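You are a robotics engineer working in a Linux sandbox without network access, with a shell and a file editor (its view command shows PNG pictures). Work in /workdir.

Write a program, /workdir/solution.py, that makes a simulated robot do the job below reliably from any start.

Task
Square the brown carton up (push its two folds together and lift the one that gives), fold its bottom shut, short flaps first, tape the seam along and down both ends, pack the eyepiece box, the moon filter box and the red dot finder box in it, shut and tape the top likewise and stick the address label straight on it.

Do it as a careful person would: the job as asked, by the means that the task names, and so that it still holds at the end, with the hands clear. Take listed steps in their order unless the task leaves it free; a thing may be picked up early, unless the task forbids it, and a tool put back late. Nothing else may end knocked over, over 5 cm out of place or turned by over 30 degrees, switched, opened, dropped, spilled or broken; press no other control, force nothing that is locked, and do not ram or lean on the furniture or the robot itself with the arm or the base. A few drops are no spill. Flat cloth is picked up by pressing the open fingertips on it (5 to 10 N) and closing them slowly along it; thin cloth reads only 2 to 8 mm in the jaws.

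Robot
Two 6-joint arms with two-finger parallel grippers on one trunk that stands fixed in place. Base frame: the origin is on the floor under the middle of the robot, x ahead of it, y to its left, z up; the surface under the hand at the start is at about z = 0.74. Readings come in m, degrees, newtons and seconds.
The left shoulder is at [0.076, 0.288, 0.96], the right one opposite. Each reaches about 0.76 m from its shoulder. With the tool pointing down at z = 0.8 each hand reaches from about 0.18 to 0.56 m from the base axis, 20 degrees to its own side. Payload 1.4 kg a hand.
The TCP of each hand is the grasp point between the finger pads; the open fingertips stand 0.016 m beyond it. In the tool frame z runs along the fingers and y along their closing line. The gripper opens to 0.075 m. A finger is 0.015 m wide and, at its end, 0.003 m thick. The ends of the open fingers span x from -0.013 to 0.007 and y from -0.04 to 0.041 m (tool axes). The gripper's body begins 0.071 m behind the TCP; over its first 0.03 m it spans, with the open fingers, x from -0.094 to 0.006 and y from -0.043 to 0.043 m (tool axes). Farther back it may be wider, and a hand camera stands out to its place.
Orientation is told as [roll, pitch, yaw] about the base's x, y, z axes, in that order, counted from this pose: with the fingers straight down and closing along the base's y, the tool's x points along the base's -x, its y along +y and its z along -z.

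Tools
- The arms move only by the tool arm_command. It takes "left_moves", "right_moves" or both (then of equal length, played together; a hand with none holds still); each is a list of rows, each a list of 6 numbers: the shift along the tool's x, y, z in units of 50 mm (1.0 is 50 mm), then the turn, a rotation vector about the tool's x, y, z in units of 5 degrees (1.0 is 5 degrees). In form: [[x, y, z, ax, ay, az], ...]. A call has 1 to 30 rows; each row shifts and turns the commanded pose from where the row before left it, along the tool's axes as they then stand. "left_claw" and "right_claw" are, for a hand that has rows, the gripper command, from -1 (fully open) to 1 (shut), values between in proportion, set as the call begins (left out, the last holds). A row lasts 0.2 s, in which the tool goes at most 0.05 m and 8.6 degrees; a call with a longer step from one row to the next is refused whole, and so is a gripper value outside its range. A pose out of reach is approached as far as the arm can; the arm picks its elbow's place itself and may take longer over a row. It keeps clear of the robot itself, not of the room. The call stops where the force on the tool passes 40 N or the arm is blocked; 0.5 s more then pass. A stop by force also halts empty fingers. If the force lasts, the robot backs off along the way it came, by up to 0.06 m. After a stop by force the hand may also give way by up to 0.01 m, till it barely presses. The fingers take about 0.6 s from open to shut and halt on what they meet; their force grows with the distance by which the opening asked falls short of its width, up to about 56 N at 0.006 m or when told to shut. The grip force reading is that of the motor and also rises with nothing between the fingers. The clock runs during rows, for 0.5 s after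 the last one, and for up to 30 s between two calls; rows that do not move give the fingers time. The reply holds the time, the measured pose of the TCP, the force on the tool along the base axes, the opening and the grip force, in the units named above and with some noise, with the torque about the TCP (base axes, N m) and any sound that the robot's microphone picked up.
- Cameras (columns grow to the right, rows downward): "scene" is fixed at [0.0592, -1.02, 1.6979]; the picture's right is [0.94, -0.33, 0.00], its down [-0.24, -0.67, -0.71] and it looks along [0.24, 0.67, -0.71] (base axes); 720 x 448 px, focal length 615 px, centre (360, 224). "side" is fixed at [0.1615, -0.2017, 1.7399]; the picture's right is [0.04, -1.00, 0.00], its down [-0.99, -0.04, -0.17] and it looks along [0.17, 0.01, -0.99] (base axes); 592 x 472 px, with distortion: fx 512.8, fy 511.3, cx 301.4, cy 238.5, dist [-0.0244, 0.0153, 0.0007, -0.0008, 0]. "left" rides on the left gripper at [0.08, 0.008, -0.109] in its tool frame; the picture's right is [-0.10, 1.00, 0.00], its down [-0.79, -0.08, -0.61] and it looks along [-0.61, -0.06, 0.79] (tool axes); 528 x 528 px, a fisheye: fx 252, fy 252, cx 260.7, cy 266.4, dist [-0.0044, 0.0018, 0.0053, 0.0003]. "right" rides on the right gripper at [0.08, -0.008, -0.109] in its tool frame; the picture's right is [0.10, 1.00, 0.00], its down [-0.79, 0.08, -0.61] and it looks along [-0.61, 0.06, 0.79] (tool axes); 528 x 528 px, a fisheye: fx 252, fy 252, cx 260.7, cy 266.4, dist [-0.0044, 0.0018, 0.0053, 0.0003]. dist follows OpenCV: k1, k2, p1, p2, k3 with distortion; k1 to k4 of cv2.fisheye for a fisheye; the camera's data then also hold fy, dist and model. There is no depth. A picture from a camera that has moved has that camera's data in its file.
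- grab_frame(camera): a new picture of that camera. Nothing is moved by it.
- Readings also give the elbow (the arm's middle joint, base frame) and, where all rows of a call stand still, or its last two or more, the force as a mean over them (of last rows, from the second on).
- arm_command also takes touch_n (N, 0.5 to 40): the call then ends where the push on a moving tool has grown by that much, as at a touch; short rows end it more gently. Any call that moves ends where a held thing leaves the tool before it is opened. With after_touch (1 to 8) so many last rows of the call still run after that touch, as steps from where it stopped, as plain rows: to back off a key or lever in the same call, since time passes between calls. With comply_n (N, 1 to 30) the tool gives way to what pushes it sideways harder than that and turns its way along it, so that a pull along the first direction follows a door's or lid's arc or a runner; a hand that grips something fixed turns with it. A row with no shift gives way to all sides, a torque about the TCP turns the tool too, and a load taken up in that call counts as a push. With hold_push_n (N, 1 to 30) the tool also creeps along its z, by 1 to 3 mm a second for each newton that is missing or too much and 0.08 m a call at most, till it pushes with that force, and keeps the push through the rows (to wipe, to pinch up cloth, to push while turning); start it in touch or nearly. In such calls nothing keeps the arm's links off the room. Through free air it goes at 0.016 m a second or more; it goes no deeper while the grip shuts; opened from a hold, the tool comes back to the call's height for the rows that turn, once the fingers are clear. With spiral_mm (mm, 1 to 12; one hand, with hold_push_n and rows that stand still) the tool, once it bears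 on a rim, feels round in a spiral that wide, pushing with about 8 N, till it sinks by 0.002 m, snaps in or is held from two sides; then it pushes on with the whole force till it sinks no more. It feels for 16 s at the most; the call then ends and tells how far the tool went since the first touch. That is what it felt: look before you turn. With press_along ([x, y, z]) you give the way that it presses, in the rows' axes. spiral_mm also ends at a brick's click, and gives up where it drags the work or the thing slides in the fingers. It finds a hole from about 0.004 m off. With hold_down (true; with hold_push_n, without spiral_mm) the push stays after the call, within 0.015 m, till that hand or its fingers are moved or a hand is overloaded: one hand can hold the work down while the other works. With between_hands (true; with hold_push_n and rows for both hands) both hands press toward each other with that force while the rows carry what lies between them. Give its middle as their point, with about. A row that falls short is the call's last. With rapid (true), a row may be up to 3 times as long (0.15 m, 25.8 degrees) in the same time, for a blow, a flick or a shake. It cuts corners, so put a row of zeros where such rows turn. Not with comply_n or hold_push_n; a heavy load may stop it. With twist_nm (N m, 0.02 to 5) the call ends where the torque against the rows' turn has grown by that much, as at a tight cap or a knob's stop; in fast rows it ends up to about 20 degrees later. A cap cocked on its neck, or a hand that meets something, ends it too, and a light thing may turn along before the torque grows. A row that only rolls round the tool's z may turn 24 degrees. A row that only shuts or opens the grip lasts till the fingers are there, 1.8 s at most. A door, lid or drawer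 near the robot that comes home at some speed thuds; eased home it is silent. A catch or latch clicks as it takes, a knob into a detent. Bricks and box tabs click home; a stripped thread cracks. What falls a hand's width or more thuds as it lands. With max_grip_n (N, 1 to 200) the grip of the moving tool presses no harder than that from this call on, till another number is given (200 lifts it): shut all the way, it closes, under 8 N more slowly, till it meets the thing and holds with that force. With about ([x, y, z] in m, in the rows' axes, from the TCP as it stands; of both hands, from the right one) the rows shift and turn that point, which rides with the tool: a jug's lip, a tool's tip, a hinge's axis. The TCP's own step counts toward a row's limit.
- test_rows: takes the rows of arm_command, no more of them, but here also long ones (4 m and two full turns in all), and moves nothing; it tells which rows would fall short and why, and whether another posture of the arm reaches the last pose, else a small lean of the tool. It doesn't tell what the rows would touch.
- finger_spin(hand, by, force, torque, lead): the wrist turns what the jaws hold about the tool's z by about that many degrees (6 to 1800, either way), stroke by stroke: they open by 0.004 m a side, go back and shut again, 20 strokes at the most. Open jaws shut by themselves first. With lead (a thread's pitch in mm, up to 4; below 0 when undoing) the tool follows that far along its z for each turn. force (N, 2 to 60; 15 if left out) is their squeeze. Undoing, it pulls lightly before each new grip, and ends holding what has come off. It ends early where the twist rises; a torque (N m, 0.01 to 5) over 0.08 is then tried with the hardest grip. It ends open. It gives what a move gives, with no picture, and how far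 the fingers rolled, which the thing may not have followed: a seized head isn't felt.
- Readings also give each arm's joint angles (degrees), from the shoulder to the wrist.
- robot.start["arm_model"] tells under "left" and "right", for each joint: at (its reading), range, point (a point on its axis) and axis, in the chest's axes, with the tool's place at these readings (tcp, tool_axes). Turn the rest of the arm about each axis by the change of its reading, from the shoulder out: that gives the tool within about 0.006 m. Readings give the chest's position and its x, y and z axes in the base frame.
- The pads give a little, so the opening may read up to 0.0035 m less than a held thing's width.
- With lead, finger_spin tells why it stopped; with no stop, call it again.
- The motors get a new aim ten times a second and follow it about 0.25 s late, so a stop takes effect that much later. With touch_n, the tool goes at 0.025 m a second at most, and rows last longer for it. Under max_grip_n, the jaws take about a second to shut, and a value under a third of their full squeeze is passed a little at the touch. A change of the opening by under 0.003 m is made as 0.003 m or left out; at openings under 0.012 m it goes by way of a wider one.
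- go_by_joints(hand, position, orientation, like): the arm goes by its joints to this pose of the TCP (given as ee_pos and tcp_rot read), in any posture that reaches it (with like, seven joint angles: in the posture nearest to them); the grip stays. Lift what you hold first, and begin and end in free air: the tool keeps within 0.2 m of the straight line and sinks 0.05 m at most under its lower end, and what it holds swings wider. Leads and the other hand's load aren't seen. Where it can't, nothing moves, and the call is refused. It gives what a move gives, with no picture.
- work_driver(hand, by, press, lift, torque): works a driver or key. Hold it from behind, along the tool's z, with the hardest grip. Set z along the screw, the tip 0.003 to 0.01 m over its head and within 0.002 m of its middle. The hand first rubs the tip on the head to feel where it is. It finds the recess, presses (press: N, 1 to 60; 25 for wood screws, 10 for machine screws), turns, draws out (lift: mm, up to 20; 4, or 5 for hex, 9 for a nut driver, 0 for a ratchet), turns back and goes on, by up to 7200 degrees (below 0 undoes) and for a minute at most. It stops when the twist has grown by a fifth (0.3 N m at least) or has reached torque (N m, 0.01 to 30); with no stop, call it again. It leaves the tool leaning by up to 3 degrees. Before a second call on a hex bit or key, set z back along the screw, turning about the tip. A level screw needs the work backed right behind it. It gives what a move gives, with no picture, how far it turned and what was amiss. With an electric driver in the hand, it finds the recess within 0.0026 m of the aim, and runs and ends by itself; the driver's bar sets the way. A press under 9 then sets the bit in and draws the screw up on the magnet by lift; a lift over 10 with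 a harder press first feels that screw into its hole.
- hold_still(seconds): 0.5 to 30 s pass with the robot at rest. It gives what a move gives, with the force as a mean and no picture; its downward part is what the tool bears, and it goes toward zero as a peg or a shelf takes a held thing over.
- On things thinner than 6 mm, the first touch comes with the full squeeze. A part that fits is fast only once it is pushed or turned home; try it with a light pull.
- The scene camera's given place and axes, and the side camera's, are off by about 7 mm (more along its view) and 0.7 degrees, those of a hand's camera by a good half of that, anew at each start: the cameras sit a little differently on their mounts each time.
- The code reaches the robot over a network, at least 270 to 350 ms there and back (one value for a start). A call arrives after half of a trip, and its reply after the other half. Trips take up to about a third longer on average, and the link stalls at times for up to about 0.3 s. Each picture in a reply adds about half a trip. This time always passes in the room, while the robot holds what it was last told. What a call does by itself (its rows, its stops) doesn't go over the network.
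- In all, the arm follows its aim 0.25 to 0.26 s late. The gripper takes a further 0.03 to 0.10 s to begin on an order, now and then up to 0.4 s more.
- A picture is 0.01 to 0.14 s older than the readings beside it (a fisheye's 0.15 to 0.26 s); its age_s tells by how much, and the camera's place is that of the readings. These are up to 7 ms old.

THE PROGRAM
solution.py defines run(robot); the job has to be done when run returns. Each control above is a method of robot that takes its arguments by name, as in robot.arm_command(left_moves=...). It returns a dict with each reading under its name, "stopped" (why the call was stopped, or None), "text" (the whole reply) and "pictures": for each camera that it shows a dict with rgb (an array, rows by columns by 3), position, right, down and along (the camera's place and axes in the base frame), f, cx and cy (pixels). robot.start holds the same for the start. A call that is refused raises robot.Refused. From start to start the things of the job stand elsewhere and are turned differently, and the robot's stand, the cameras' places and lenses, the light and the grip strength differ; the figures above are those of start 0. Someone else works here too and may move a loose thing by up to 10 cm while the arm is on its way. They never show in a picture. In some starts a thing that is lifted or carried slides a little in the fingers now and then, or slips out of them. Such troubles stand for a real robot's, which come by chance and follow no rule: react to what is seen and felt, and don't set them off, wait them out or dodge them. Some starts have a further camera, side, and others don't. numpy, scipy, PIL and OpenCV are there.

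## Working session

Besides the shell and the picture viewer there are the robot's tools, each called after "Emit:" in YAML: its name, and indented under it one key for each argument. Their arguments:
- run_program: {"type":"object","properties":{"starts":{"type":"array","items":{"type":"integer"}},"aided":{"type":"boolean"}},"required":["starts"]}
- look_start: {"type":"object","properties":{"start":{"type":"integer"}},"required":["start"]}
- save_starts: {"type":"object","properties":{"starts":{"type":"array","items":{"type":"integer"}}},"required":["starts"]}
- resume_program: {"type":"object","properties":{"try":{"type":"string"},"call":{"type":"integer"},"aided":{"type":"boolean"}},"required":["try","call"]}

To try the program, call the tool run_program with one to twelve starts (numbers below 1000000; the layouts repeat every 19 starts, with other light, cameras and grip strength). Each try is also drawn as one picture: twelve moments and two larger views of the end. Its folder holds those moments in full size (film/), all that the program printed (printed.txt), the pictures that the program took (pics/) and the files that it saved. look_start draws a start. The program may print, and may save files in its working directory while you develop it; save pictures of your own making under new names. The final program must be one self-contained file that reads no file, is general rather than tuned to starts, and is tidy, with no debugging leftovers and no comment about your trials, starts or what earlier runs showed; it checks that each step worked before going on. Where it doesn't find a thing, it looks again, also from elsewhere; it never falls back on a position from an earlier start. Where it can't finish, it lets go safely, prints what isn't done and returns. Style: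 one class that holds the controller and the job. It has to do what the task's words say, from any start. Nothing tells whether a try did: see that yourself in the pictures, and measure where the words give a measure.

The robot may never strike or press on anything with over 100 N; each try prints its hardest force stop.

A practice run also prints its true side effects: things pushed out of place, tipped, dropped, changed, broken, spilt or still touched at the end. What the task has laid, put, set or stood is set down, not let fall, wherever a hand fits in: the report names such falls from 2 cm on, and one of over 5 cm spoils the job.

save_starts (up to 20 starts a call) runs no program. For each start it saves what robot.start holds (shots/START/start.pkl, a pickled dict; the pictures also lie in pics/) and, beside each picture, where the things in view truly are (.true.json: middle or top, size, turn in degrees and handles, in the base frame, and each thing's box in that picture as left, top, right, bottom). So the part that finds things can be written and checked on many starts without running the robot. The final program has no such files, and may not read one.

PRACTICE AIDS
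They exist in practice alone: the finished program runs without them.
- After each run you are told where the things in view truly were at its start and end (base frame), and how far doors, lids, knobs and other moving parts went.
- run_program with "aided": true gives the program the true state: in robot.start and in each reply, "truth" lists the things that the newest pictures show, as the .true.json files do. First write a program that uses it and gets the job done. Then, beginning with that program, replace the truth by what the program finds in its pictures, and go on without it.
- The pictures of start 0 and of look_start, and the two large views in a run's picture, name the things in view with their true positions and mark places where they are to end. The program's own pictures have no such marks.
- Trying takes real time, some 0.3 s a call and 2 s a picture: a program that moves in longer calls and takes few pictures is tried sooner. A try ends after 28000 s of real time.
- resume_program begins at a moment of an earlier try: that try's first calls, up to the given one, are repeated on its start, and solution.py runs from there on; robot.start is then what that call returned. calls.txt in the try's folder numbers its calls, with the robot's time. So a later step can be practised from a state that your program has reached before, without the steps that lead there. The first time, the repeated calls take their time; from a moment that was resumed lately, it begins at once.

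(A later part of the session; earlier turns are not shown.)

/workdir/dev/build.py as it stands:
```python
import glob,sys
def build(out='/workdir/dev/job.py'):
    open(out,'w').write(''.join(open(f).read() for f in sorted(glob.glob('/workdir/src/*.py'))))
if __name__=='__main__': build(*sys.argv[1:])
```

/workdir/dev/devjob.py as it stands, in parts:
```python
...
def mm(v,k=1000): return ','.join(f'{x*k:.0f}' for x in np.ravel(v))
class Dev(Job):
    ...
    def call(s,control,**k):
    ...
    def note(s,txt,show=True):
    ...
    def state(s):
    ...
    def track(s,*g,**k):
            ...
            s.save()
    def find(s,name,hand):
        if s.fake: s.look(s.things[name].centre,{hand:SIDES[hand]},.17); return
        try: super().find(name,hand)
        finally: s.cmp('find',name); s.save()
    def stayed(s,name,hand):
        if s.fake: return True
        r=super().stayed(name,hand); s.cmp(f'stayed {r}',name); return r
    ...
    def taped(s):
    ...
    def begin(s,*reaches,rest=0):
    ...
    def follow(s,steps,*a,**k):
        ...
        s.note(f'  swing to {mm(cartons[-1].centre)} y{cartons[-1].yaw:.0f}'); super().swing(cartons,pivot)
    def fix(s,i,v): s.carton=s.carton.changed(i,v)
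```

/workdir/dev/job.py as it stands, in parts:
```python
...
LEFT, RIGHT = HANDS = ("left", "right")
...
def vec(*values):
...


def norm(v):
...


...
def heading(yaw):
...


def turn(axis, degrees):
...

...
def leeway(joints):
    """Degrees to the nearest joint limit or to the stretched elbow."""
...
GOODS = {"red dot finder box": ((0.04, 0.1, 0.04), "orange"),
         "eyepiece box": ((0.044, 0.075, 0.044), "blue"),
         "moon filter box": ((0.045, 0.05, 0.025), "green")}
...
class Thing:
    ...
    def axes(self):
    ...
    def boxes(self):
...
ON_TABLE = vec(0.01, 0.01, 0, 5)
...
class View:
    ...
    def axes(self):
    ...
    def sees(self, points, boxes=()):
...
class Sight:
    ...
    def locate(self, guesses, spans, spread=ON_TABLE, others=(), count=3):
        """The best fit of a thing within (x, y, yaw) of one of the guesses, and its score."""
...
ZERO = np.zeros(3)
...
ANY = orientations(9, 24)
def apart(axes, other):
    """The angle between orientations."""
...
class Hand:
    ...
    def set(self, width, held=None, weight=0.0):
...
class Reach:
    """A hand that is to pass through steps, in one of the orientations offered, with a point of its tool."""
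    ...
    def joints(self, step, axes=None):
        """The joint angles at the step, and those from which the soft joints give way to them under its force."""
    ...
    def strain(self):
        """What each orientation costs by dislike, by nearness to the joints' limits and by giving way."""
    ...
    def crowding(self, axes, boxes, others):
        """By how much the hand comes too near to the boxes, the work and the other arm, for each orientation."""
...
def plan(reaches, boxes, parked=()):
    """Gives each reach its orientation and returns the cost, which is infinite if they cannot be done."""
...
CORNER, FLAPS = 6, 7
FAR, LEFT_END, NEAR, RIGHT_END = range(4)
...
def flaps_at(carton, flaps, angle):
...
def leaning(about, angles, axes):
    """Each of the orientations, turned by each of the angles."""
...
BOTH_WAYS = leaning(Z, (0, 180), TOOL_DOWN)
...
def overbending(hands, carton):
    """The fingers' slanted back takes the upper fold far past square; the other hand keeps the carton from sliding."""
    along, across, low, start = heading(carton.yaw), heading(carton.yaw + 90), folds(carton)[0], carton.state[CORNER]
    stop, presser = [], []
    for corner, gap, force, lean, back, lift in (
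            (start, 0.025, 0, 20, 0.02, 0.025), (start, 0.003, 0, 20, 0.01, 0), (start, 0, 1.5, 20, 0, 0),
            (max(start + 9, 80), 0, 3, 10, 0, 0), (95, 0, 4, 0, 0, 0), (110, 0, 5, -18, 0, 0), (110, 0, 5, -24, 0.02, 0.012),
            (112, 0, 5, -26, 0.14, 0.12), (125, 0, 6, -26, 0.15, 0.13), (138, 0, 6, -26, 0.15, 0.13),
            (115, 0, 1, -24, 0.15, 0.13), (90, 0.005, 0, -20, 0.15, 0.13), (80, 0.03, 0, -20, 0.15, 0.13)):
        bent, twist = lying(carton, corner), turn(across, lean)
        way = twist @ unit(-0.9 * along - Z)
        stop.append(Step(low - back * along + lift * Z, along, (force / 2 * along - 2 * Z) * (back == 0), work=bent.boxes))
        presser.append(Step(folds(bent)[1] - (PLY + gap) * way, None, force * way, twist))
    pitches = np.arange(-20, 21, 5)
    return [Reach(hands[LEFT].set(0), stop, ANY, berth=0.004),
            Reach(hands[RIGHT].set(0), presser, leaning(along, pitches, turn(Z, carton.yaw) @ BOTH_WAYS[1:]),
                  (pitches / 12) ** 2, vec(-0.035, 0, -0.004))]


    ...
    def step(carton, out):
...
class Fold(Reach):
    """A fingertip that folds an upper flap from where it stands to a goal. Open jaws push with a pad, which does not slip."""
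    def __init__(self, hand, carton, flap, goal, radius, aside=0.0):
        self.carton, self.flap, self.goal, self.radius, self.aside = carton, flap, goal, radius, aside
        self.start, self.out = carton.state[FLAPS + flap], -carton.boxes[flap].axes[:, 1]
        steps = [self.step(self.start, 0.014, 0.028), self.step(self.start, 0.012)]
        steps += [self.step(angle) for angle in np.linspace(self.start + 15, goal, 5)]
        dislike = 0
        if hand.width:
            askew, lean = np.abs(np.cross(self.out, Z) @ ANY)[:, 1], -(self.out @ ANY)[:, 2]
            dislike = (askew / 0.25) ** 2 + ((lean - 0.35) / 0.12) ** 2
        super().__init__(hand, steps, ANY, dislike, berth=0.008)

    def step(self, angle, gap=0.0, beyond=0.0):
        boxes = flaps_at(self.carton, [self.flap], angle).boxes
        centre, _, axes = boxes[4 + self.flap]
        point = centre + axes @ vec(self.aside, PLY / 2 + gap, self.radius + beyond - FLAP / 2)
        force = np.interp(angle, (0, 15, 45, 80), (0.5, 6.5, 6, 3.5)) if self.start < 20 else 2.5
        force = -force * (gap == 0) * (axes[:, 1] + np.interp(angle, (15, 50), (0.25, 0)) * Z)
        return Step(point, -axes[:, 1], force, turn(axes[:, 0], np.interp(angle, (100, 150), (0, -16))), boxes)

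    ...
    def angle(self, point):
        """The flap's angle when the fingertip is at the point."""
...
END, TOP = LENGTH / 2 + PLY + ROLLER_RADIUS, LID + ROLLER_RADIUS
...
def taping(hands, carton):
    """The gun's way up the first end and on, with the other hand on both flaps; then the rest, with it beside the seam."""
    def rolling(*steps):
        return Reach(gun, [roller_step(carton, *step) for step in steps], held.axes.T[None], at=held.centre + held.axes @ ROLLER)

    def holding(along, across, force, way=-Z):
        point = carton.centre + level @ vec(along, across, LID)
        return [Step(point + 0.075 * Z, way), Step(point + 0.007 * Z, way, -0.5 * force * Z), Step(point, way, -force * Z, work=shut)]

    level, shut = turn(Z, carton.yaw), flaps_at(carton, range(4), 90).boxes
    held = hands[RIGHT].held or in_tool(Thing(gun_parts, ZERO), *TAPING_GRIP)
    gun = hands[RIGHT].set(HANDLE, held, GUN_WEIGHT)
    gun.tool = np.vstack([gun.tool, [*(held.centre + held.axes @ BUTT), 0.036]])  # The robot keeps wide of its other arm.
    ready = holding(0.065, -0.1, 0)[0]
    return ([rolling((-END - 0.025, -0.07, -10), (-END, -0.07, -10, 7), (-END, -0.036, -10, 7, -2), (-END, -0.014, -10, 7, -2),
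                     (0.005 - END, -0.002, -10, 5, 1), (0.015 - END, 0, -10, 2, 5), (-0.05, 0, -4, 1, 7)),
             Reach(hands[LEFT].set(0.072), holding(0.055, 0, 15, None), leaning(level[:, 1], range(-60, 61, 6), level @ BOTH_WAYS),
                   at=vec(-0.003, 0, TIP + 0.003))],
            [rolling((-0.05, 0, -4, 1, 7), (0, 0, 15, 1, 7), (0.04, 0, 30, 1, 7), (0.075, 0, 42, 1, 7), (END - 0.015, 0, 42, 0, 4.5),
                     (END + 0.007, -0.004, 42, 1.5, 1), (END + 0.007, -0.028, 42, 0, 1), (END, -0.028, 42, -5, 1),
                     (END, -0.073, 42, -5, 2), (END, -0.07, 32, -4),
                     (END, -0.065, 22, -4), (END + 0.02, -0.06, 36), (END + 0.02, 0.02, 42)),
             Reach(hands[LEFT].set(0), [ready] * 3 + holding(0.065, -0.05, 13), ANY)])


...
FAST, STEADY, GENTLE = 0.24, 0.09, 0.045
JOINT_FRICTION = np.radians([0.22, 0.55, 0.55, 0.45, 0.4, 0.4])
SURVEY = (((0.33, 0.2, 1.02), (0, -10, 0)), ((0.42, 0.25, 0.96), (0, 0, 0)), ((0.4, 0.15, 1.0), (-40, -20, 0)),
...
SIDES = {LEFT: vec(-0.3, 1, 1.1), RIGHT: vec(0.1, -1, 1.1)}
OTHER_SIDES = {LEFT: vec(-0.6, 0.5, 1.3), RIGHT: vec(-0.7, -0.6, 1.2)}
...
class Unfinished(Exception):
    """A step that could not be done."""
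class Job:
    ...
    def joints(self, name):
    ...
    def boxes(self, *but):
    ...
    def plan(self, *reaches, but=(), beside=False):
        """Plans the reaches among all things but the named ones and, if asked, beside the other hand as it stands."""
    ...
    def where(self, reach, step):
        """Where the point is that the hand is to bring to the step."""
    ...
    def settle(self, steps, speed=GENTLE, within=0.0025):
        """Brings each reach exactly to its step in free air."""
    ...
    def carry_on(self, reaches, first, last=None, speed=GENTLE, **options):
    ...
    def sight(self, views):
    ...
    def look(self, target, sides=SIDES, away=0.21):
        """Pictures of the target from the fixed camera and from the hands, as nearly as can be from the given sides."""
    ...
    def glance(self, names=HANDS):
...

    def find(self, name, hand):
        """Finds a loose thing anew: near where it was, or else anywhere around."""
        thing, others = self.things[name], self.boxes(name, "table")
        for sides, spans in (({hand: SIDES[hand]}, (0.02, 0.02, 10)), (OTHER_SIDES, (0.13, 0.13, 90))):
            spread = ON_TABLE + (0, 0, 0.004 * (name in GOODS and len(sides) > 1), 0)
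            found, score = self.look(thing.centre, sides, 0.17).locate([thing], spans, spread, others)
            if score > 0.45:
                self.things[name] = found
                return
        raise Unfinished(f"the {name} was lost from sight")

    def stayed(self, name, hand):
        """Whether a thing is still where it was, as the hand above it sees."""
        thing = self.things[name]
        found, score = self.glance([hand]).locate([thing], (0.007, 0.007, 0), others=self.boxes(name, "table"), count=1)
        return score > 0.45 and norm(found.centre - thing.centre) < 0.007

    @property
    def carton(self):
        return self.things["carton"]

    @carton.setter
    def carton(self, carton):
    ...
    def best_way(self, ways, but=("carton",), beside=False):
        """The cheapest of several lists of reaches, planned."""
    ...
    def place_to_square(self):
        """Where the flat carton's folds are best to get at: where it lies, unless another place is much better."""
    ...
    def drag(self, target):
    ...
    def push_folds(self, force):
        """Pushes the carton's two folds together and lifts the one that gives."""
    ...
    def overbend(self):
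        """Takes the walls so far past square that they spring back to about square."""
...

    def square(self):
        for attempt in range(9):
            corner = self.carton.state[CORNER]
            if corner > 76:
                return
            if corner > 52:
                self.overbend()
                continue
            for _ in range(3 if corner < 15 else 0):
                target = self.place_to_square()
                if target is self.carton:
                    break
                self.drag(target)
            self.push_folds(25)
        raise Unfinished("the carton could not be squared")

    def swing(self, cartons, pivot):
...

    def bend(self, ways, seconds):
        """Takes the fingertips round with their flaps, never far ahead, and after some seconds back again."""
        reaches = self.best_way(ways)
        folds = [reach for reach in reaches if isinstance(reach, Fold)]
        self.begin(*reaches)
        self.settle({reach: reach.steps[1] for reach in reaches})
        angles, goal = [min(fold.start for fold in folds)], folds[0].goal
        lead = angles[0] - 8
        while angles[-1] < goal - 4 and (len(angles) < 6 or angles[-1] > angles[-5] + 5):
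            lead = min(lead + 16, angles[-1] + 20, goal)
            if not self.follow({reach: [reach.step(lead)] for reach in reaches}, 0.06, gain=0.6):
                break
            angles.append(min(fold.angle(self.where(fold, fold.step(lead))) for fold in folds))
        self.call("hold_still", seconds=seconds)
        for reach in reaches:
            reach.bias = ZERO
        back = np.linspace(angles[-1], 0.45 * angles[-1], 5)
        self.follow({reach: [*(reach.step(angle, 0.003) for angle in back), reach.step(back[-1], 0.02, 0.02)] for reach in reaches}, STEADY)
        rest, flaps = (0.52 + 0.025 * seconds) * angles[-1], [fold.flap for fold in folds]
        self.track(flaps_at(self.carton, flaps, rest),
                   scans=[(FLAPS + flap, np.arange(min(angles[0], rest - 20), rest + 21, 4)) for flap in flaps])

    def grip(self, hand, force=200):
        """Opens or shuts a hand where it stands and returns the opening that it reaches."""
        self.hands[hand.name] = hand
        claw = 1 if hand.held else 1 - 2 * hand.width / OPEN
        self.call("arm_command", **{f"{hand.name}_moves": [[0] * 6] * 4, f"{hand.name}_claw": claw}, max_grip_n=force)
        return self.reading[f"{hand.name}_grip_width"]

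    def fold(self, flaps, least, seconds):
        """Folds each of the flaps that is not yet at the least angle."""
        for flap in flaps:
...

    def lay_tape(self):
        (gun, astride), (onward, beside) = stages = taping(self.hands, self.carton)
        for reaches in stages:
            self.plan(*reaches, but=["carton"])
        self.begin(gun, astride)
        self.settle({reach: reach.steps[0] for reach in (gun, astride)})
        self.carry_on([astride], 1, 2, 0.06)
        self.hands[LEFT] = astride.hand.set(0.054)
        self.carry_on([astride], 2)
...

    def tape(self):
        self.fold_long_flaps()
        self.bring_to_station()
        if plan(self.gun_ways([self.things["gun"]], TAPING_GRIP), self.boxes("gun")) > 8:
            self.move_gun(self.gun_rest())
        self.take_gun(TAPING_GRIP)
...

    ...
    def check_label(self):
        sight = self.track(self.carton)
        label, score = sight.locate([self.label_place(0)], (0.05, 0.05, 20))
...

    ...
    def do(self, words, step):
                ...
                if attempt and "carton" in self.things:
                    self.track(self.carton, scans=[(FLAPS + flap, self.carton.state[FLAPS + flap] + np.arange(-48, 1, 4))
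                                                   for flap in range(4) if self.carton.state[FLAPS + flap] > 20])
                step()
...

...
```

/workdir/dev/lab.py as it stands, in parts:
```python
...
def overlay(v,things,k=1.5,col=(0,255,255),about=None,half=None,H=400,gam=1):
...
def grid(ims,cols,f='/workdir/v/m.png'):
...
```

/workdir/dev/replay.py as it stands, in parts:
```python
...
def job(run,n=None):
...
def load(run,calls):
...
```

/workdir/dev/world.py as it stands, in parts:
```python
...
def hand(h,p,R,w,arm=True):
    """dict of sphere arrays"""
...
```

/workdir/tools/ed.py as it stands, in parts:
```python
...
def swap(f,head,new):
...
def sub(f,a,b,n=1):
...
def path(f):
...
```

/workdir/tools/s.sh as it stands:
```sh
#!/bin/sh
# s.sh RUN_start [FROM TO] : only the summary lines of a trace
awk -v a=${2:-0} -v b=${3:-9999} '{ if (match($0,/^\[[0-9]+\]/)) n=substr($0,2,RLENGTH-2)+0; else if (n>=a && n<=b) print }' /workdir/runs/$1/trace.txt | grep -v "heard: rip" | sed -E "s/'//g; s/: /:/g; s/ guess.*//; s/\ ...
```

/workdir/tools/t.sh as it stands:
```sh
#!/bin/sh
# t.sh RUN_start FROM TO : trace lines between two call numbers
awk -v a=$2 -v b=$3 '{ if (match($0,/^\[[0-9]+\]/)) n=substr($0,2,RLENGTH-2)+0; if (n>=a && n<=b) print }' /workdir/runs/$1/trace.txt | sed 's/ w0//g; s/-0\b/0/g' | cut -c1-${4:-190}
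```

```bash
cd /workdir && cat dev/replay.py tools/dry.sh; cat dev/dryrun.py | head -60; ls runs/067_start17/*.pkl | head -30; tools/s.sh 067_start17 | head -12
```

```text
"""offline access to the views that a run saved"""
import sys,glob,re; sys.path.insert(0,'/workdir/dev')
from devjob import *
from lab import overlay,grid
def job(run,n=None):
    S=sorted(int(re.findall(r'state(\d+)',f)[0]) for f in glob.glob(f'/workdir/runs/{run}/state*.pkl')); k=max([x for x in S if n is None or x<=n] or S[:1])
    j=Dev.__new__(Dev); j.__dict__.update(pickle.load(open(f'/workdir/runs/{run}/state{k}.pkl','rb'))); j.fake=True; return j
def load(run,calls):
    vs=[];T={}
    for c in calls:
        for f in glob.glob(f'/workdir/runs/{run}/my/{c:03d}_*.pkl'):
            p,q,rd,t,things=pickle.load(open(f,'rb')); p['rgb']=cv2.imread(f[:-3]+'png')[...,::-1].copy(); v=View(f[:-4].split('_')[-1],p,q); v.readings=rd; vs.append(v); T.update(t)
    return vs,T,things
def looks(run): return [int(os.path.basename(f)[:3]) for f in sorted(glob.glob(f'/workdir/runs/{run}/my/*_scene.pkl'))]
#!/bin/sh
# dry.sh LAYOUTS_A LAYOUTS_B STEPS [width]
cd /workdir; python dev/dryrun.py $1 $3 > /tmp/o1 2>&1 &
python dev/dryrun.py $2 $3 > /tmp/o2 2>&1; wait
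cat /tmp/o1 /tmp/o2 | grep -v "^==" | tr '\n' ' ' | sed -E 's/LAYOUT/\n/g; s/  */ /g; s#/t[0-9]+a-?[0-9]+c-?[0-9]+##g; s/ [0-9]+ ([a-z_]{3,6}) ([lr][0-9i])/ \1 \2/g' | cut -c1-${4:-300}
"""python dev/dryrun.py LAYOUTS [LAST] - kinematic dry run"""
import sys; sys.path.insert(0,'/workdir/dev')
from fake import *; from devjob import *
for n in map(int,sys.argv[1].split(',')):
    print('LAYOUT',n); j=Dev(Fake(n)); ok=j.go(0,int(sys.argv[2]) if len(sys.argv)>2 else 99); print('->',ok,j.stage,round(j.reading['time']),j.n,round(time.process_time()-j.t0),flush=True)
runs/067_start17/log.pkl
runs/067_start17/state16.pkl
runs/067_start17/state23.pkl
runs/067_start17/state35.pkl
runs/067_start17/state40.pkl
runs/067_start17/state45.pkl
runs/067_start17/state50.pkl
runs/067_start17/state55.pkl
 survey eye -3,-1 y-0 gun -7,1 y-0 fee -3,-2 y-0 car -7,0 sign 589,-192
== 16 0 t=15 
 16 drag l0.8/t18a90c29 r0.3/t9a-30c-105
 track 23 sc56 at 338,-202,746 y-98 err -6,0,-0 y-0.6 W2/2 fl 0,0,0,0 {}
 23 push_f l3.8/t30a76c172 r1.7/t6a-98c172
 track 35 sc59 at 333,-253,810 y-98 err -6,-4,1 y-0.9 W62/60 fl 0,0,0,0 {}
 let go at 35
 track 40 sc57 at 333,-254,810 y-98 err -6,-4,1 y-1.0 W62/60 fl 0,0,0,0 {}
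 let go at 40
 track 45 sc55 at 333,-253,810 y-98 err -6,-4,1 y-1.1 W62/60 fl 0,0,0,0 {}
 let go at 45
 track 50 sc57 at 333,-253,810 y-98 err -6,-3,1 y-1.2 W62/60 fl 0,0,0,0 {}
```

```bash
cd /workdir && cat > /tmp/ob.py <<'E'
import sys; sys.path.insert(0,'/workdir/dev')
from replay import *
j=job('067_start17',35)
print({k:(mm(t.centre),round(t.yaw)) for k,t in j.things.items()})
L,R=overbending(j.hands,j.carton); boxes=j.boxes('carton')
print(plan([L],boxes),plan([R],boxes),plan([L,R],boxes))
print(R.strain().round(1)); print((R.crowding(R.offered,boxes,[])*1000).round())
for st in R.steps:
    q,p=R.joints(st,R.offered[4:5]); print(np.degrees(q).round(), leeway(q).round())
E
python /tmp/ob.py
```

```text
{'table': ('204,0,740', 0), 'red dot finder box': ('266,75,769', 27), 'eyepiece box': ('390,139,771', 27), 'moon filter box': ('328,107,762', 27), 'board': ('328,107,744', 27), 'gun': ('403,-489,769', 0), 'feeder': ('511,108,815', -90), 'sign': ('589,-192,740', 0), 'carton': ('333,-253,810', -98)}
0.0 inf inf
[inf inf inf inf inf inf inf inf inf]
[0. 0. 0. 0. 0. 0. 0. 0. 0.]
[[ -34.   12.  115.   62.   72. -117.]] [1.]
[[ -30.   11.  119.   58.   72. -114.]] [4.]
[[ -30.   11.  120.   57.   72. -113.]] [5.]
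[[-15.   3. 123.  55.  80. -97.]] [21.]
[[ -1.   3. 123.  55.  90. -83.]] [33.]
[[ 17.  11. 117.  59. 106. -64.]] [29.]
[[ 20.  15. 115.  62. 111. -60.]] [26.]
[[ 21.  16. 114.  63. 112. -58.]] [25.]
[[ 26.  22. 111.  63. 111. -53.]] [25.]
[[ 30.  27. 109.  61. 110. -49.]] [27.]
[[ 22.  16. 114.  62. 111. -58.]] [26.]
[[  8.   6. 120.  59. 109. -73.]] [29.]
[[  1.   2. 119.  61. 110. -81.]] [27.]
```

```bash
cd /workdir && cp -r src /tmp/src_067 && python - <<'E'
import sys; sys.path.insert(0,'tools')
from ed import *
sub('e_','''    pitches = np.arange(-20, 21, 5)
    return [Reach(hands[LEFT].set(0), stop, ANY, berth=0.004),
            Reach(hands[RIGHT].set(0), presser, leaning(along, pitches, turn(Z, carton.yaw) @ BOTH_WAYS[1:]),
                  (pitches / 12) ** 2, vec(-0.035, 0, -0.004))]''','''    square_on, angles = turn(Z, carton.yaw) @ BOTH_WAYS[1], range(-24, 25, 6)
    offered = leaning(along, angles, leaning(Z, angles, square_on))
    return [Reach(hands[LEFT].set(0), stop, ANY, berth=0.004),
            Reach(hands[RIGHT].set(0), presser, offered, (apart(offered, square_on) / 12) ** 2, vec(-0.035, 0, -0.004))]''')
E
python dev/build.py; python /tmp/ob.py | sed -n 2p; tools/dry.sh 0,1,15 17,6,10 1
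```

```text
0.0 2.183312664004269 2.183312664004269

 0 push_f l4.1 r2.6 -> True 1 54 28 9 
 1 push_f l14.8 r5.7 -> True 1 54 28 11 
 15 push_f l4.1 r4.0 -> True 1 51 28 8 
 17 -> True 1 54 28 11 
 6 push_f l4.0 r4.1 -> True 1 52 28 16 
 10 push_f l4.9 r2.3 -> True 1 56 28 14 
```

```bash
cd /workdir && tools/t.sh 067_start12 196 222 200
```

```text
[196] 388 settle |l 413,59,995 e1,-1,0 F-1,0,0 |r 415,-465,823 e-2,1,-2 F1,-1,-1 w56 
[197] 389 settle |l 413,59,995 e1,-1,0 F-1,0,1 |r 419,-468,828 e-2,1,3 F0,1,0 w56 
[198] 391 settle |l 413,59,995 e2,-1,0 F-2,0,-1 |r 416,-467,824 e1,-1,6 F0,0,0 w56 
  stayed True 200 gun sc73 at 440,-419,769 y44 err -4,2,0 y0.6
[201] 394 take |l 413,59,995 e2,-1,0 F0,-1,-1 |r 417,-467,775 e2,-3,7 F0,0,2 w56 
[202] 395 settle |l 413,59,995 e2,-1,0 F-1,0,0 |r 416,-467,762 e1,-3,6 F0,-1,1 w56 
[203] 397 grip |l 413,59,995 e1,-1,0 F0,0,1 |r 416,-466,761 e1,-2,6 F0,0,2 w22 held 1,5,-1 hd 1,3,-1 
[204] 400 take |l 413,59,995 e1,-1,0 F-1,0,0 |r 417,-468,821 e-16,-4,-23 F0,0,-5 w22 held 1,4,1 hd 0,3,0 G=444,-422,827,44,1
  204 lay_ta r1.4/t10a179c0 l1.4/t30a131c131
[205] 407 travel |l 378,-78,1008 e0,1,1 F-1,3,0 w72 |r 565,-282,1047 e-5,-2,-23 F1,0,-3 w22 held 0,-1,2 hd -1,-3,2 G=567,-293,994,133,90
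[206] 408 settle |l 378,-78,1008 e0,1,1 F-1,1,-1 w72 |r 565,-282,1047 e-5,-2,-23 F0,0,-2 w22 held -1,-1,1 hd -2,-3,1 
[207] 409 settle |l 378,-78,1009 e0,1,2 F-3,2,-1 w72 |r 566,-284,1046 e-5,0,-22 F-1,0,-3 w22 held -1,0,2 hd -2,-1,3 
[208] 412 lay_ta |l 374,-74,941 e14,-16,43 F0,0,11 w71 |r 566,-284,1046 e-5,0,-22 F0,0,-3 w22 held -1,0,2 hd -2,-1,3 fB=86 bB=82
[209] 414 lay_ta |l 372,-73,933 e35,-42,73 F1,0,20 w55 |r 566,-284,1046 e-5,0,-22 F0,1,-3 w22 held -1,0,2 hd -2,-1,3 C=364,-180,866,-48,90 fB=90 bB=89 rB=90
[210] 418 lay_ta |l 372,-73,934 e35,-41,74 F-1,0,20 w55 |r 545,-265,1038 e38,-44,-2 F8,-6,-4 w22 held -2,-7,-1 hd -3,-5,0 G=548,-281,985,136,89
[211] 422 lay_ta |l 372,-72,934 e35,-41,74 F-2,2,21 w54 |r 509,-229,1096 e27,-36,-2 F6,-5,-4 w22 held -1,-6,-1 hd -1,-4,0 G=517,-257,1048,-82,87
     > heard: rip
[212] 425 lay_ta |l 376,-77,1016 e-2,2,0 F-3,4,-1 w54 |r 485,-201,1076 e3,-8,-23 F2,0,-2 w22 held 0,-2,-1 hd -1,-2,1 C=309,-112,866,-55,90 G=483,-220,1024,176,83 bB=52 fB=53 rB=88
     > heard: rip
  212 lay_ta l0.5/t63a105c171
[213] 427 travel |l 453,-3,1003 e-1,-1,-7 F3,-1,2 |r 485,-201,1075 e3,-8,-23 F2,0,-4 w22 held 0,-2,0 hd -1,-2,1 
[214] 432 lay_ta |l 453,-2,1003 e0,0,-7 F1,-1,0 |r 300,10,1050 e-3,-5,-23 F0,-1,-3 w22 held 1,-1,0 hd 1,0,0 C=218,34,862,-64,87 G=323,-31,1022,-56,83 bB=50
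     > heard: snap
[215] 434 settle |l 416,-35,1002 e0,1,-7 F2,0,0 |r 300,10,1050 e-3,-5,-23 F0,0,-2 w22 held 1,-1,0 hd 1,0,0 
[216] 435 settle |l 416,-35,1004 e-2,2,-14 F0,0,-1 |r 300,11,1050 e-3,-5,-23 F0,-1,-3 w22 held 1,-1,0 hd 1,0,0 
[217] 438 lay_ta |l 406,-24,915 e24,-24,64 F2,-3,16 |r 301,8,1050 e-2,-7,-23 F0,-1,-3 w22 held 1,-1,0 hd 1,0,0 C=217,30,864,-61,89 G=324,-34,1022,-57,83 W=89 rB=90 bB=90 bT=-5 fT=5
[218] 442 lay_ta |l 406,-24,915 e24,-24,64 F4,-3,16 |r 279,43,1066 e0,-7,-14 F0,-1,-3 w22 held 1,0,-1 hd 1,0,0 G=303,1,1041,-51,90
[219] 445 lay_ta |l 406,-24,915 e24,-24,64 F4,-4,15 |r 296,13,1010 e0,-3,-4 F1,-1,-1 w22 held 0,-1,0 hd 1,-1,0 G=318,-34,992,-59,87 fB=76
[220] 448 lay_ta |l 406,-24,915 e24,-24,64 F4,-2,17 |r 332,-25,1047 e-6,-4,-38 F1,1,-6 w22 held 0,1,0 hd 0,2,-1 G=348,-61,1011,-57,88 fB=53
[221] 451 lay_ta |l 401,-22,911 e19,-22,61 F4,-2,16 |r 267,59,1113 e0,2,-32 F0,0,-5 w22 held 1,1,-1 hd 1,1,0 C=207,41,864,-64,88 G=292,19,1086,-49,90
[222] 454 lay_ta |l 457,-2,1015 e-2,1,2 F-2,0,-1 |r 268,59,1114 e0,2,-31 F1,1,-4 w22 held 1,1,0 hd 1,1,0 C=214,41,866,-64,90 bB=74 W=87 bT=0
  222 put rinf/t10a179c0
```

```bash
cd /workdir && grep -h "stayed\|find " runs/067_start5/trace.txt runs/067_start8/trace.txt runs/067_start12/trace.txt runs/067_start2/trace.txt| cut -c1-90 | head -32
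```

```text
  find 144 gun sc66 at 459,-506,769 y8 err 1,0,0 y-0.1
  stayed True 150 gun sc54 at 459,-506,769 y8 err 1,0,0 y-0.1
  find 165 gun sc54 at 441,-474,769 y76 err -1,2,0 y1.0
  stayed False 169 gun sc42 at 441,-474,769 y76 err -1,2,0 y1.0
  find 177 gun sc48 at 441,-474,769 y75 err -1,2,0 y-0.0
  stayed False 181 gun sc50 at 441,-474,769 y75 err -1,2,0 y-0.0
  find 193 gun sc41 at 441,-474,769 y75 err -1,2,0 y-0.0
  find 205 gun sc42 at 441,-474,769 y75 err -1,2,0 y-0.0
  find 217 gun sc42 at 441,-474,769 y75 err -1,2,0 y-0.0
  find 162 gun sc58 at 464,-486,769 y-0 err 4,3,0 y-0.4
  stayed False 167 gun sc39 at 464,-486,769 y-0 err 4,3,0 y-0.4
  find 175 gun sc62 at 465,-487,769 y0 err 5,2,0 y0.4
  stayed False 181 gun sc38 at 465,-487,769 y0 err 5,2,0 y0.4
  find 189 gun sc61 at 465,-487,769 y0 err 5,2,0 y0.5
  stayed False 194 gun sc41 at 465,-487,769 y0 err 5,2,0 y0.5
  find 202 gun sc61 at 465,-487,769 y0 err 5,2,0 y0.4
  stayed False 207 gun sc39 at 465,-487,769 y0 err 5,2,0 y0.4
  find 236 gun sc60 at 465,-487,769 y1 err 5,2,0 y0.5
  stayed False 242 gun sc40 at 465,-487,769 y1 err 5,2,0 y0.5
  find 175 gun sc62 at 450,-401,769 y-1 err -4,2,0 y0.0
  stayed True 179 gun sc60 at 450,-401,769 y-1 err -4,2,0 y0.0
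  find 194 gun sc66 at 440,-419,769 y44 err -4,2,0 y-0.6
  stayed True 200 gun sc73 at 440,-419,769 y44 err -4,2,0 y-0.6
```

```bash
cd /workdir && cat dev/lab.py | head -40; ls runs/067_start5/my | grep -E "^(16[3-9]|17[5-9]|18[01]|19[0-3]).*png" | tr '\n' ' '; ls runs/067_start8/my | grep -E "^(16[0-7]).*png" | tr '\n' ' '
```

```text
import sys,json,glob,time,pickle,os; sys.path.insert(0,'/workdir/dev')
from job import *
np.set_printoptions(precision=3,suppress=True,linewidth=200)
def qread(r,h): return inverse(h,vec(*r[h+'_ee_pos']),Rotation.from_euler('xyz',r[h+'_tcp_rot'],degrees=True).as_matrix()@TOOL_DOWN)
def loadview(f):
    d=json.load(open(f[:-4]+'.json')); d['rgb']=cv2.imread(f)[...,::-1].copy(); name=[k for k in('left','right','scene') if k in os.path.basename(f).split('.')[0].split('_')[:2]][0]
    v=View(name,d,qread(d['r'],name) if name in HANDS else None); v.r=d['r']; v.T={t['name'].replace('brown carton ',''):t for t in d.get('truth') or []}; v.f=f; return v
def domask(v,cal):
    S=[arm_spheres(h,qread(v.r,h)+cal.offsets(h),hand_spheres(h,v.r[h+'_grip_width'])) for h in HANDS]
    v.mask(np.vstack([s[0] for s in S]),np.concatenate([s[1] for s in S]))
def sight(views,cal):
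    s=Sight(views,cal)
    for v in s.views: domask(v,cal)
    return s
def overlay(v,things,k=1.5,col=(0,255,255),about=None,half=None,H=400,gam=1):
    im=np.uint8(255*(v.rgb[...,::-1]/255.)**gam); im[v.free==0]//=2; M=np.array([[k,0,k/2-.5],[0,k,k/2-.5]]); size=(int(im.shape[1]*k),int(im.shape[0]*k))
    if about is not None: u,w=v.project(about); k=H/2/(half*v.focus[0]/norm(about-v.eye)); M=np.array([[k,0,H/2-k*u],[0,k,H/2-k*w]]); size=(H,H)
    im=cv2.warpAffine(im,M,size,flags=cv2.INTER_CUBIC); bx=[b for t in things for b in t.boxes]
    for t in things:
        e=Outline(t,.004).of(t)
        for u,w in v.project(e[v.sees_edges(e,bx),0])@M[:,:2].T+M[:,2]: cv2.circle(im,(int(u*4),int(w*4)),2,col,-1,cv2.LINE_AA,2)
    return im
def grid(ims,cols,f='/workdir/v/m.png'):
    H=max(i.shape[0] for i in ims); ims=[np.pad(i,((0,H-i.shape[0]),(0,0),(0,0))) for i in ims]
    rows=[np.hstack(ims[i:i+cols]) for i in range(0,len(ims),cols)]; W=max(r.shape[1] for r in rows); cv2.imwrite(f,np.vstack([np.pad(r,((0,0),(0,W-r.shape[1]),(0,0))) for r in rows]))
def truth_things(T):
    o={}
    for k in GOODS:
        if k in T: o[k]=Thing(solid,T[k]["centre"],T[k]["yaw"],shape=GOODS[k][0],colour=GOODS[k][1])
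    if 'goods board' in T: o['board']=Thing(solid,T["goods board"]["centre"],T["goods board"]["yaw"],shape=BOARD)
    if 'red tape gun' in T: o['gun']=Thing(gun_parts,T['red tape gun']['centre'],T['red tape gun']['yaw'])
    if 'address label' in T: o['feeder']=Thing(feeder_parts,T['address label']['centre'],T['address label']['yaw'])
    if 'brown carton' in T: t=T['brown carton']; o['carton']=Thing(carton_parts,vec(*t['centre'][:2],TABLE+PLY+.075*sin(2))+.075*heading(t['yaw']),t['yaw'],0,90,[2]+[0]*8)
    return o
164_right.png 165_scene.png 168_right.png 169_scene.png 176_right.png 177_scene.png 180_right.png 181_scene.png 191_left.png 192_right.png 193_scene.png 161_right.png 162_scene.png 166_right.png 167_scene.png 
```

```bash
cd /workdir && cat > /tmp/g.py <<'E'
import sys; sys.path.insert(0,'/workdir/dev')
from replay import *
ims=[]
for run,calls in (('067_start5',(180,181)),('067_start5',(192,193)),('067_start8',(166,167))):
    j=job(run,calls[-1]); vs,T,things=load(run,calls); s=Job.sight(j,vs); g=things['gun']; j.things=things
    for spans in ((.007,.007,0),(.11,.11,15)):
        t=time.time(); f,sc=s.locate([g],spans,others=j.boxes('gun','table'),count=1 if spans[2]==0 else 3); print(run,calls,f'{sc:.2f}',mm(f.centre-g.centre),f'{time.time()-t:.1f}s')
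    ims+=[overlay(v,[f],about=g.centre,half=.2,H=330) for v in s.views]
grid(ims[::2]+ims[1::2],3)
E
python /tmp/g.py
```

```text
067_start5 (180, 181) 0.50 8,-2,0 0.1s
067_start5 (180, 181) 0.50 8,-1,0 0.2s
067_start5 (192, 193) 0.50 -1,0,0 0.1s
067_start5 (192, 193) 0.50 -1,0,0 0.2s
067_start8 (166, 167) 0.39 7,0,0 0.1s
067_start8 (166, 167) 0.40 7,0,0 0.1s
```

View /workdir/v/m.png

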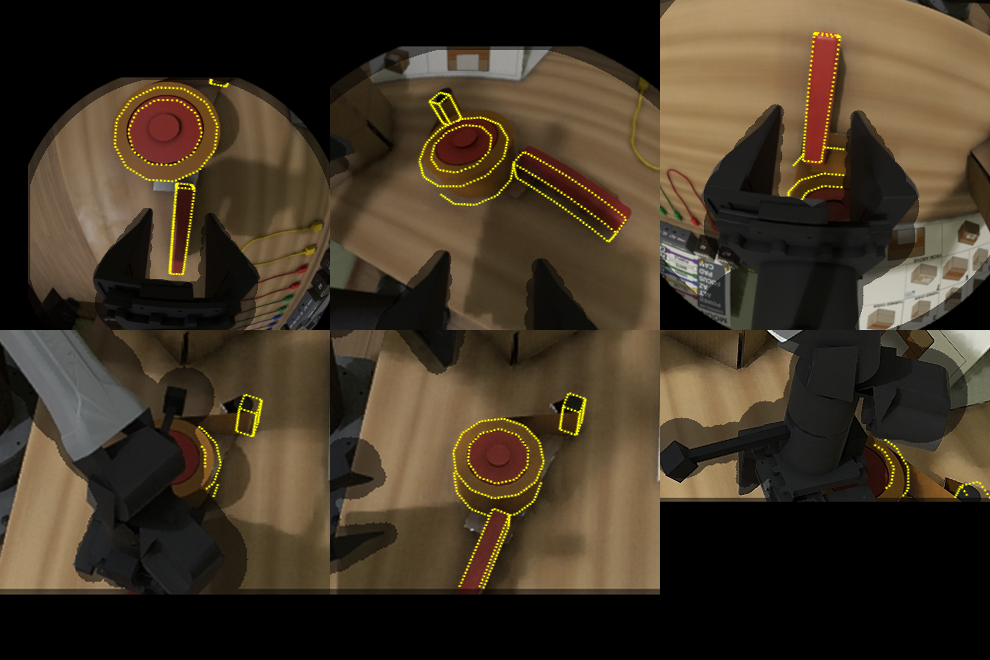

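```bash
cd /workdir && python - <<'E'
import sys; sys.path.insert(0,'tools')
from ed import *
# squaring
sub('g_','for attempt in range(9):\n            corner','for force in (27, 30, 32, 32, 34):\n            corner')
swap('g_','def square','''
    def square(self):
        for force in (27, 30, 33):
            for _ in range(3 if self.carton.state[CORNER] < 15 else 0):
                target = self.place_to_square()
                if target is self.carton:
                    break
                self.drag(target)
            if self.carton.state[CORNER] < 52:
                self.push_folds(force)
            if 52 <= self.carton.state[CORNER] < 76:
                self.overbend()
            if self.carton.state[CORNER] >= 76:
                return
        raise Unfinished("the carton could not be squared")
''')
# bending
sub('e_','''        self.start, self.out = carton.state[FLAPS + flap], -carton.boxes[flap].axes[:, 1]''',
'''        self.start, self.out, self.effort = carton.state[FLAPS + flap], -carton.boxes[flap].axes[:, 1], 0.0''')
sub('e_','''        force = -force * (gap == 0) * (axes[:, 1] + np.interp(angle, (15, 50), (0.25, 0)) * Z)''',
'''        force = -(force + self.effort) * (gap == 0) * (axes[:, 1] + np.interp(angle, (15, 50), (0.3, 0)) * Z)''')
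swap('g_','def bend','''
    def bend(self, ways, seconds):
        """Takes the fingertips round with their flaps, harder where those lag, and after some seconds back again."""
        reaches = self.best_way(ways)
        folds = [reach for reach in reaches if isinstance(reach, Fold)]
        self.begin(*reaches)
        self.settle({reach: reach.steps[1] for reach in reaches})
        angles, goal, wall = [np.mean([fold.start for fold in folds])], folds[0].goal, self.carton.boxes[folds[0].flap].axes
        lead = angles[0] - 8
        while angles[-1] < goal - 4 and (len(angles) < 7 or angles[-1] > angles[-6] + 5):
            lead = min(lead + 16, angles[-1] + 16, goal)
            steps = {reach: reach.step(lead) for reach in reaches}
            if not self.follow({reach: [step] for reach, step in steps.items()}, 0.06):
                break
            tips = {reach: self.where(reach, step) - FLEX * step.force for reach, step in steps.items()}
            shift = sum(tips[reach] - reach.point for reach in reaches if reach not in folds) * np.ones(3) @ wall[:, 1] * wall[:, 1]
            angles.append(np.mean([fold.angle(tips[fold] - shift) for fold in folds]))
            for reach in reaches:
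                miss = (reach.step(angles[-1]).point - tips[reach]) @ wall
                reach.bias = np.clip(reach.bias + wall @ (miss * (0.7, 0.5, 0.25)), -0.04, 0.04)
            for fold in folds:
                fold.effort = np.clip(fold.effort + 0.1 * (lead - angles[-1]), -1, 5)
        self.call("hold_still", seconds=seconds)
        for reach in reaches:
            reach.bias = ZERO
        back = np.linspace(angles[-1], 0.45 * angles[-1], 5)
        self.follow({reach: [*(reach.step(angle, 0.003) for angle in back), reach.step(back[-1], 0.02, 0.02)] for reach in reaches}, STEADY)
        rest, flaps = (0.52 + 0.025 * seconds) * angles[-1], [fold.flap for fold in folds]
        self.track(flaps_at(self.carton, flaps, rest),
                   scans=[(FLAPS + flap, np.arange(min(angles[0], rest - 20), rest + 21, 4)) for flap in flaps])
''')
sub('f_','JOINT_FRICTION =','FLEX = 0.0006  # By so much for each newton the fingertips stay behind their reading.\nJOINT_FRICTION =')
# looking
swap('f_','def find','''
    def find(self, name, hand):
        """Finds a loose thing anew: near where it was, or else anywhere around."""
        thing, others = self.things[name], self.boxes(name, "table")
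        for sides, spans, least in (({hand: SIDES[hand]}, (0.02, 0.02, 10), 0.45), (OTHER_SIDES, (0.13, 0.13, 90), 0.33)):
            spread = ON_TABLE + (0, 0, 0.004 * (name in GOODS and len(sides) > 1), 0)
            found, score = self.look(thing.centre, sides, 0.17).locate([thing], spans, spread, others)
            if score > least:
                self.things[name] = found
                return
        raise Unfinished(f"the {name} was lost from sight")
''')
swap('f_','def stayed','''
    def stayed(self, name, hand):
        """Whether a thing is still where it was, as the hand above it sees."""
        thing, sight, others = self.things[name], self.glance([hand]), self.boxes(name, "table")
        for spans, least in (((0.007, 0.007, 0), 0.45), ((0.11, 0.11, 15), 0.25)):
            found, score = sight.locate([thing], spans, others=others, count=2)
            if score > least:
                return norm(found.centre - thing.centre) < 0.012
        return False
''')
# taping
sub('e_','''                     (0.005 - END, -0.002, -10, 5, 1), (0.015 - END, 0, -10, 2, 5), (-0.05, 0, -4, 1, 7)),''',
'''                     (0.004 - END, 0, -10, 3.5, -1), (0.012 - END, 0, -10, 3.5, 2.5), (0.025 - END, 0, -10, 2, 6), (-0.05, 0, -4, 1, 7)),''')
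swap('g_','def lay_tape','''
    def round_edge(self, gun, first, last, way, nudge):
        """Rolls the gun through these steps, again and nudged if need be, till it has got along the way as far as they ask."""
        for _ in range(4):
            self.carry_on([gun], first, last + 1, 0.035)
            if (gun.steps[last].point - self.where(gun, gun.steps[last])) @ way < 0.007:
                return
            gun.bias = gun.bias + nudge
        raise Unfinished("the gun's roller caught on an edge")

    def lay_tape(self):
        (gun, astride), (onward, beside) = stages = taping(self.hands, self.carton)
        for reaches in stages:
            self.plan(*reaches, but=["carton"])
        self.begin(gun, astride)
        self.settle({reach: reach.steps[0] for reach in (gun, astride)})
        self.carry_on([astride], 1, 2, 0.06)
        self.hands[LEFT] = astride.hand.set(0.054)
        self.carry_on([astride], 2)
        self.carton, self.sounds, onward.bias = flaps_at(self.carton, range(4), 90), "", gun.bias
        self.carry_on([gun], 1, 2, rest=3)
        self.carry_on([gun], 2, 4, 0.05)
        self.round_edge(gun, 4, 4, Z, 0.007 * Z)
        self.carry_on([gun], 5, 6)
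        gun.bias = onward.bias
        self.carry_on([gun], 6, speed=0.05)
        if "rip" not in self.sounds or norm(self.where(gun, gun.steps[-1]) - gun.steps[-1].point) > 0.04:
            raise Unfinished("the tape did not get onto the top")
        self.follow({astride: astride.steps[::-1]}, 0.12)
        self.begin(beside)
        self.carry_on([onward], 1, 4, 0.07)
        self.settle({beside: beside.steps[3]}, STEADY, 0.005)
        self.carry_on([beside], 4, speed=STEADY)
        self.carry_on([onward], 4, 5, 0.035)
        self.round_edge(onward, 5, 6, -Z, 0.007 * heading(self.carton.yaw))
        self.carry_on([onward], 7, 9)
        self.carry_on([onward], 9, 11)
        self.carry_on([onward], 11, speed=STEADY)
        self.follow({beside: beside.steps[:1:-1]}, 0.12)
''')
sub('g_','''    def tape(self):
''','''    def tape(self):
        if self.carton.state[FLAPS + FAR] == 90 and self.taped():
            return
''')
sub('g_','''                    self.track(self.carton, scans=[(FLAPS + flap, self.carton.state[FLAPS + flap] + np.arange(-48, 1, 4))
                                                   for flap in range(4) if self.carton.state[FLAPS + flap] > 20])''','''                    self.track(self.carton)''')
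# dev logging of the bend
sub('dev/devjob.py','''    def fix(s,i,v)''','''    def bend(s,ways,seconds):
        ang=Fold.angle
        def spy(f,p):
            a=ang(f,p)
            if not s.fake: s.note(f'[{s.n}]   est {a:.0f} eff {f.effort:.1f} bias {mm(f.bias@f.carton.boxes[f.flap].axes)}',False)
            return a
        Fold.angle=spy
        try: super().bend(ways,seconds)
        finally: Fold.angle=ang
    def round_edge(s,gun,first,last,way,nudge):
        try: super().round_edge(gun,first,last,way,nudge)
        finally: s.note(f'  edge {s.n} miss {mm((s.where(gun,gun.steps[last])-gun.steps[last].point)@s.carton.axes)} bias {mm(gun.bias@s.carton.axes)}',False)
    def fix(s,i,v)''')
E
python dev/build.py; tools/dry.sh 4 2 5
```

```text
 4 -> True 5 320 202 23 
 2 stand_ l4.1 r0.5 -> True 5 328 202 33 
```

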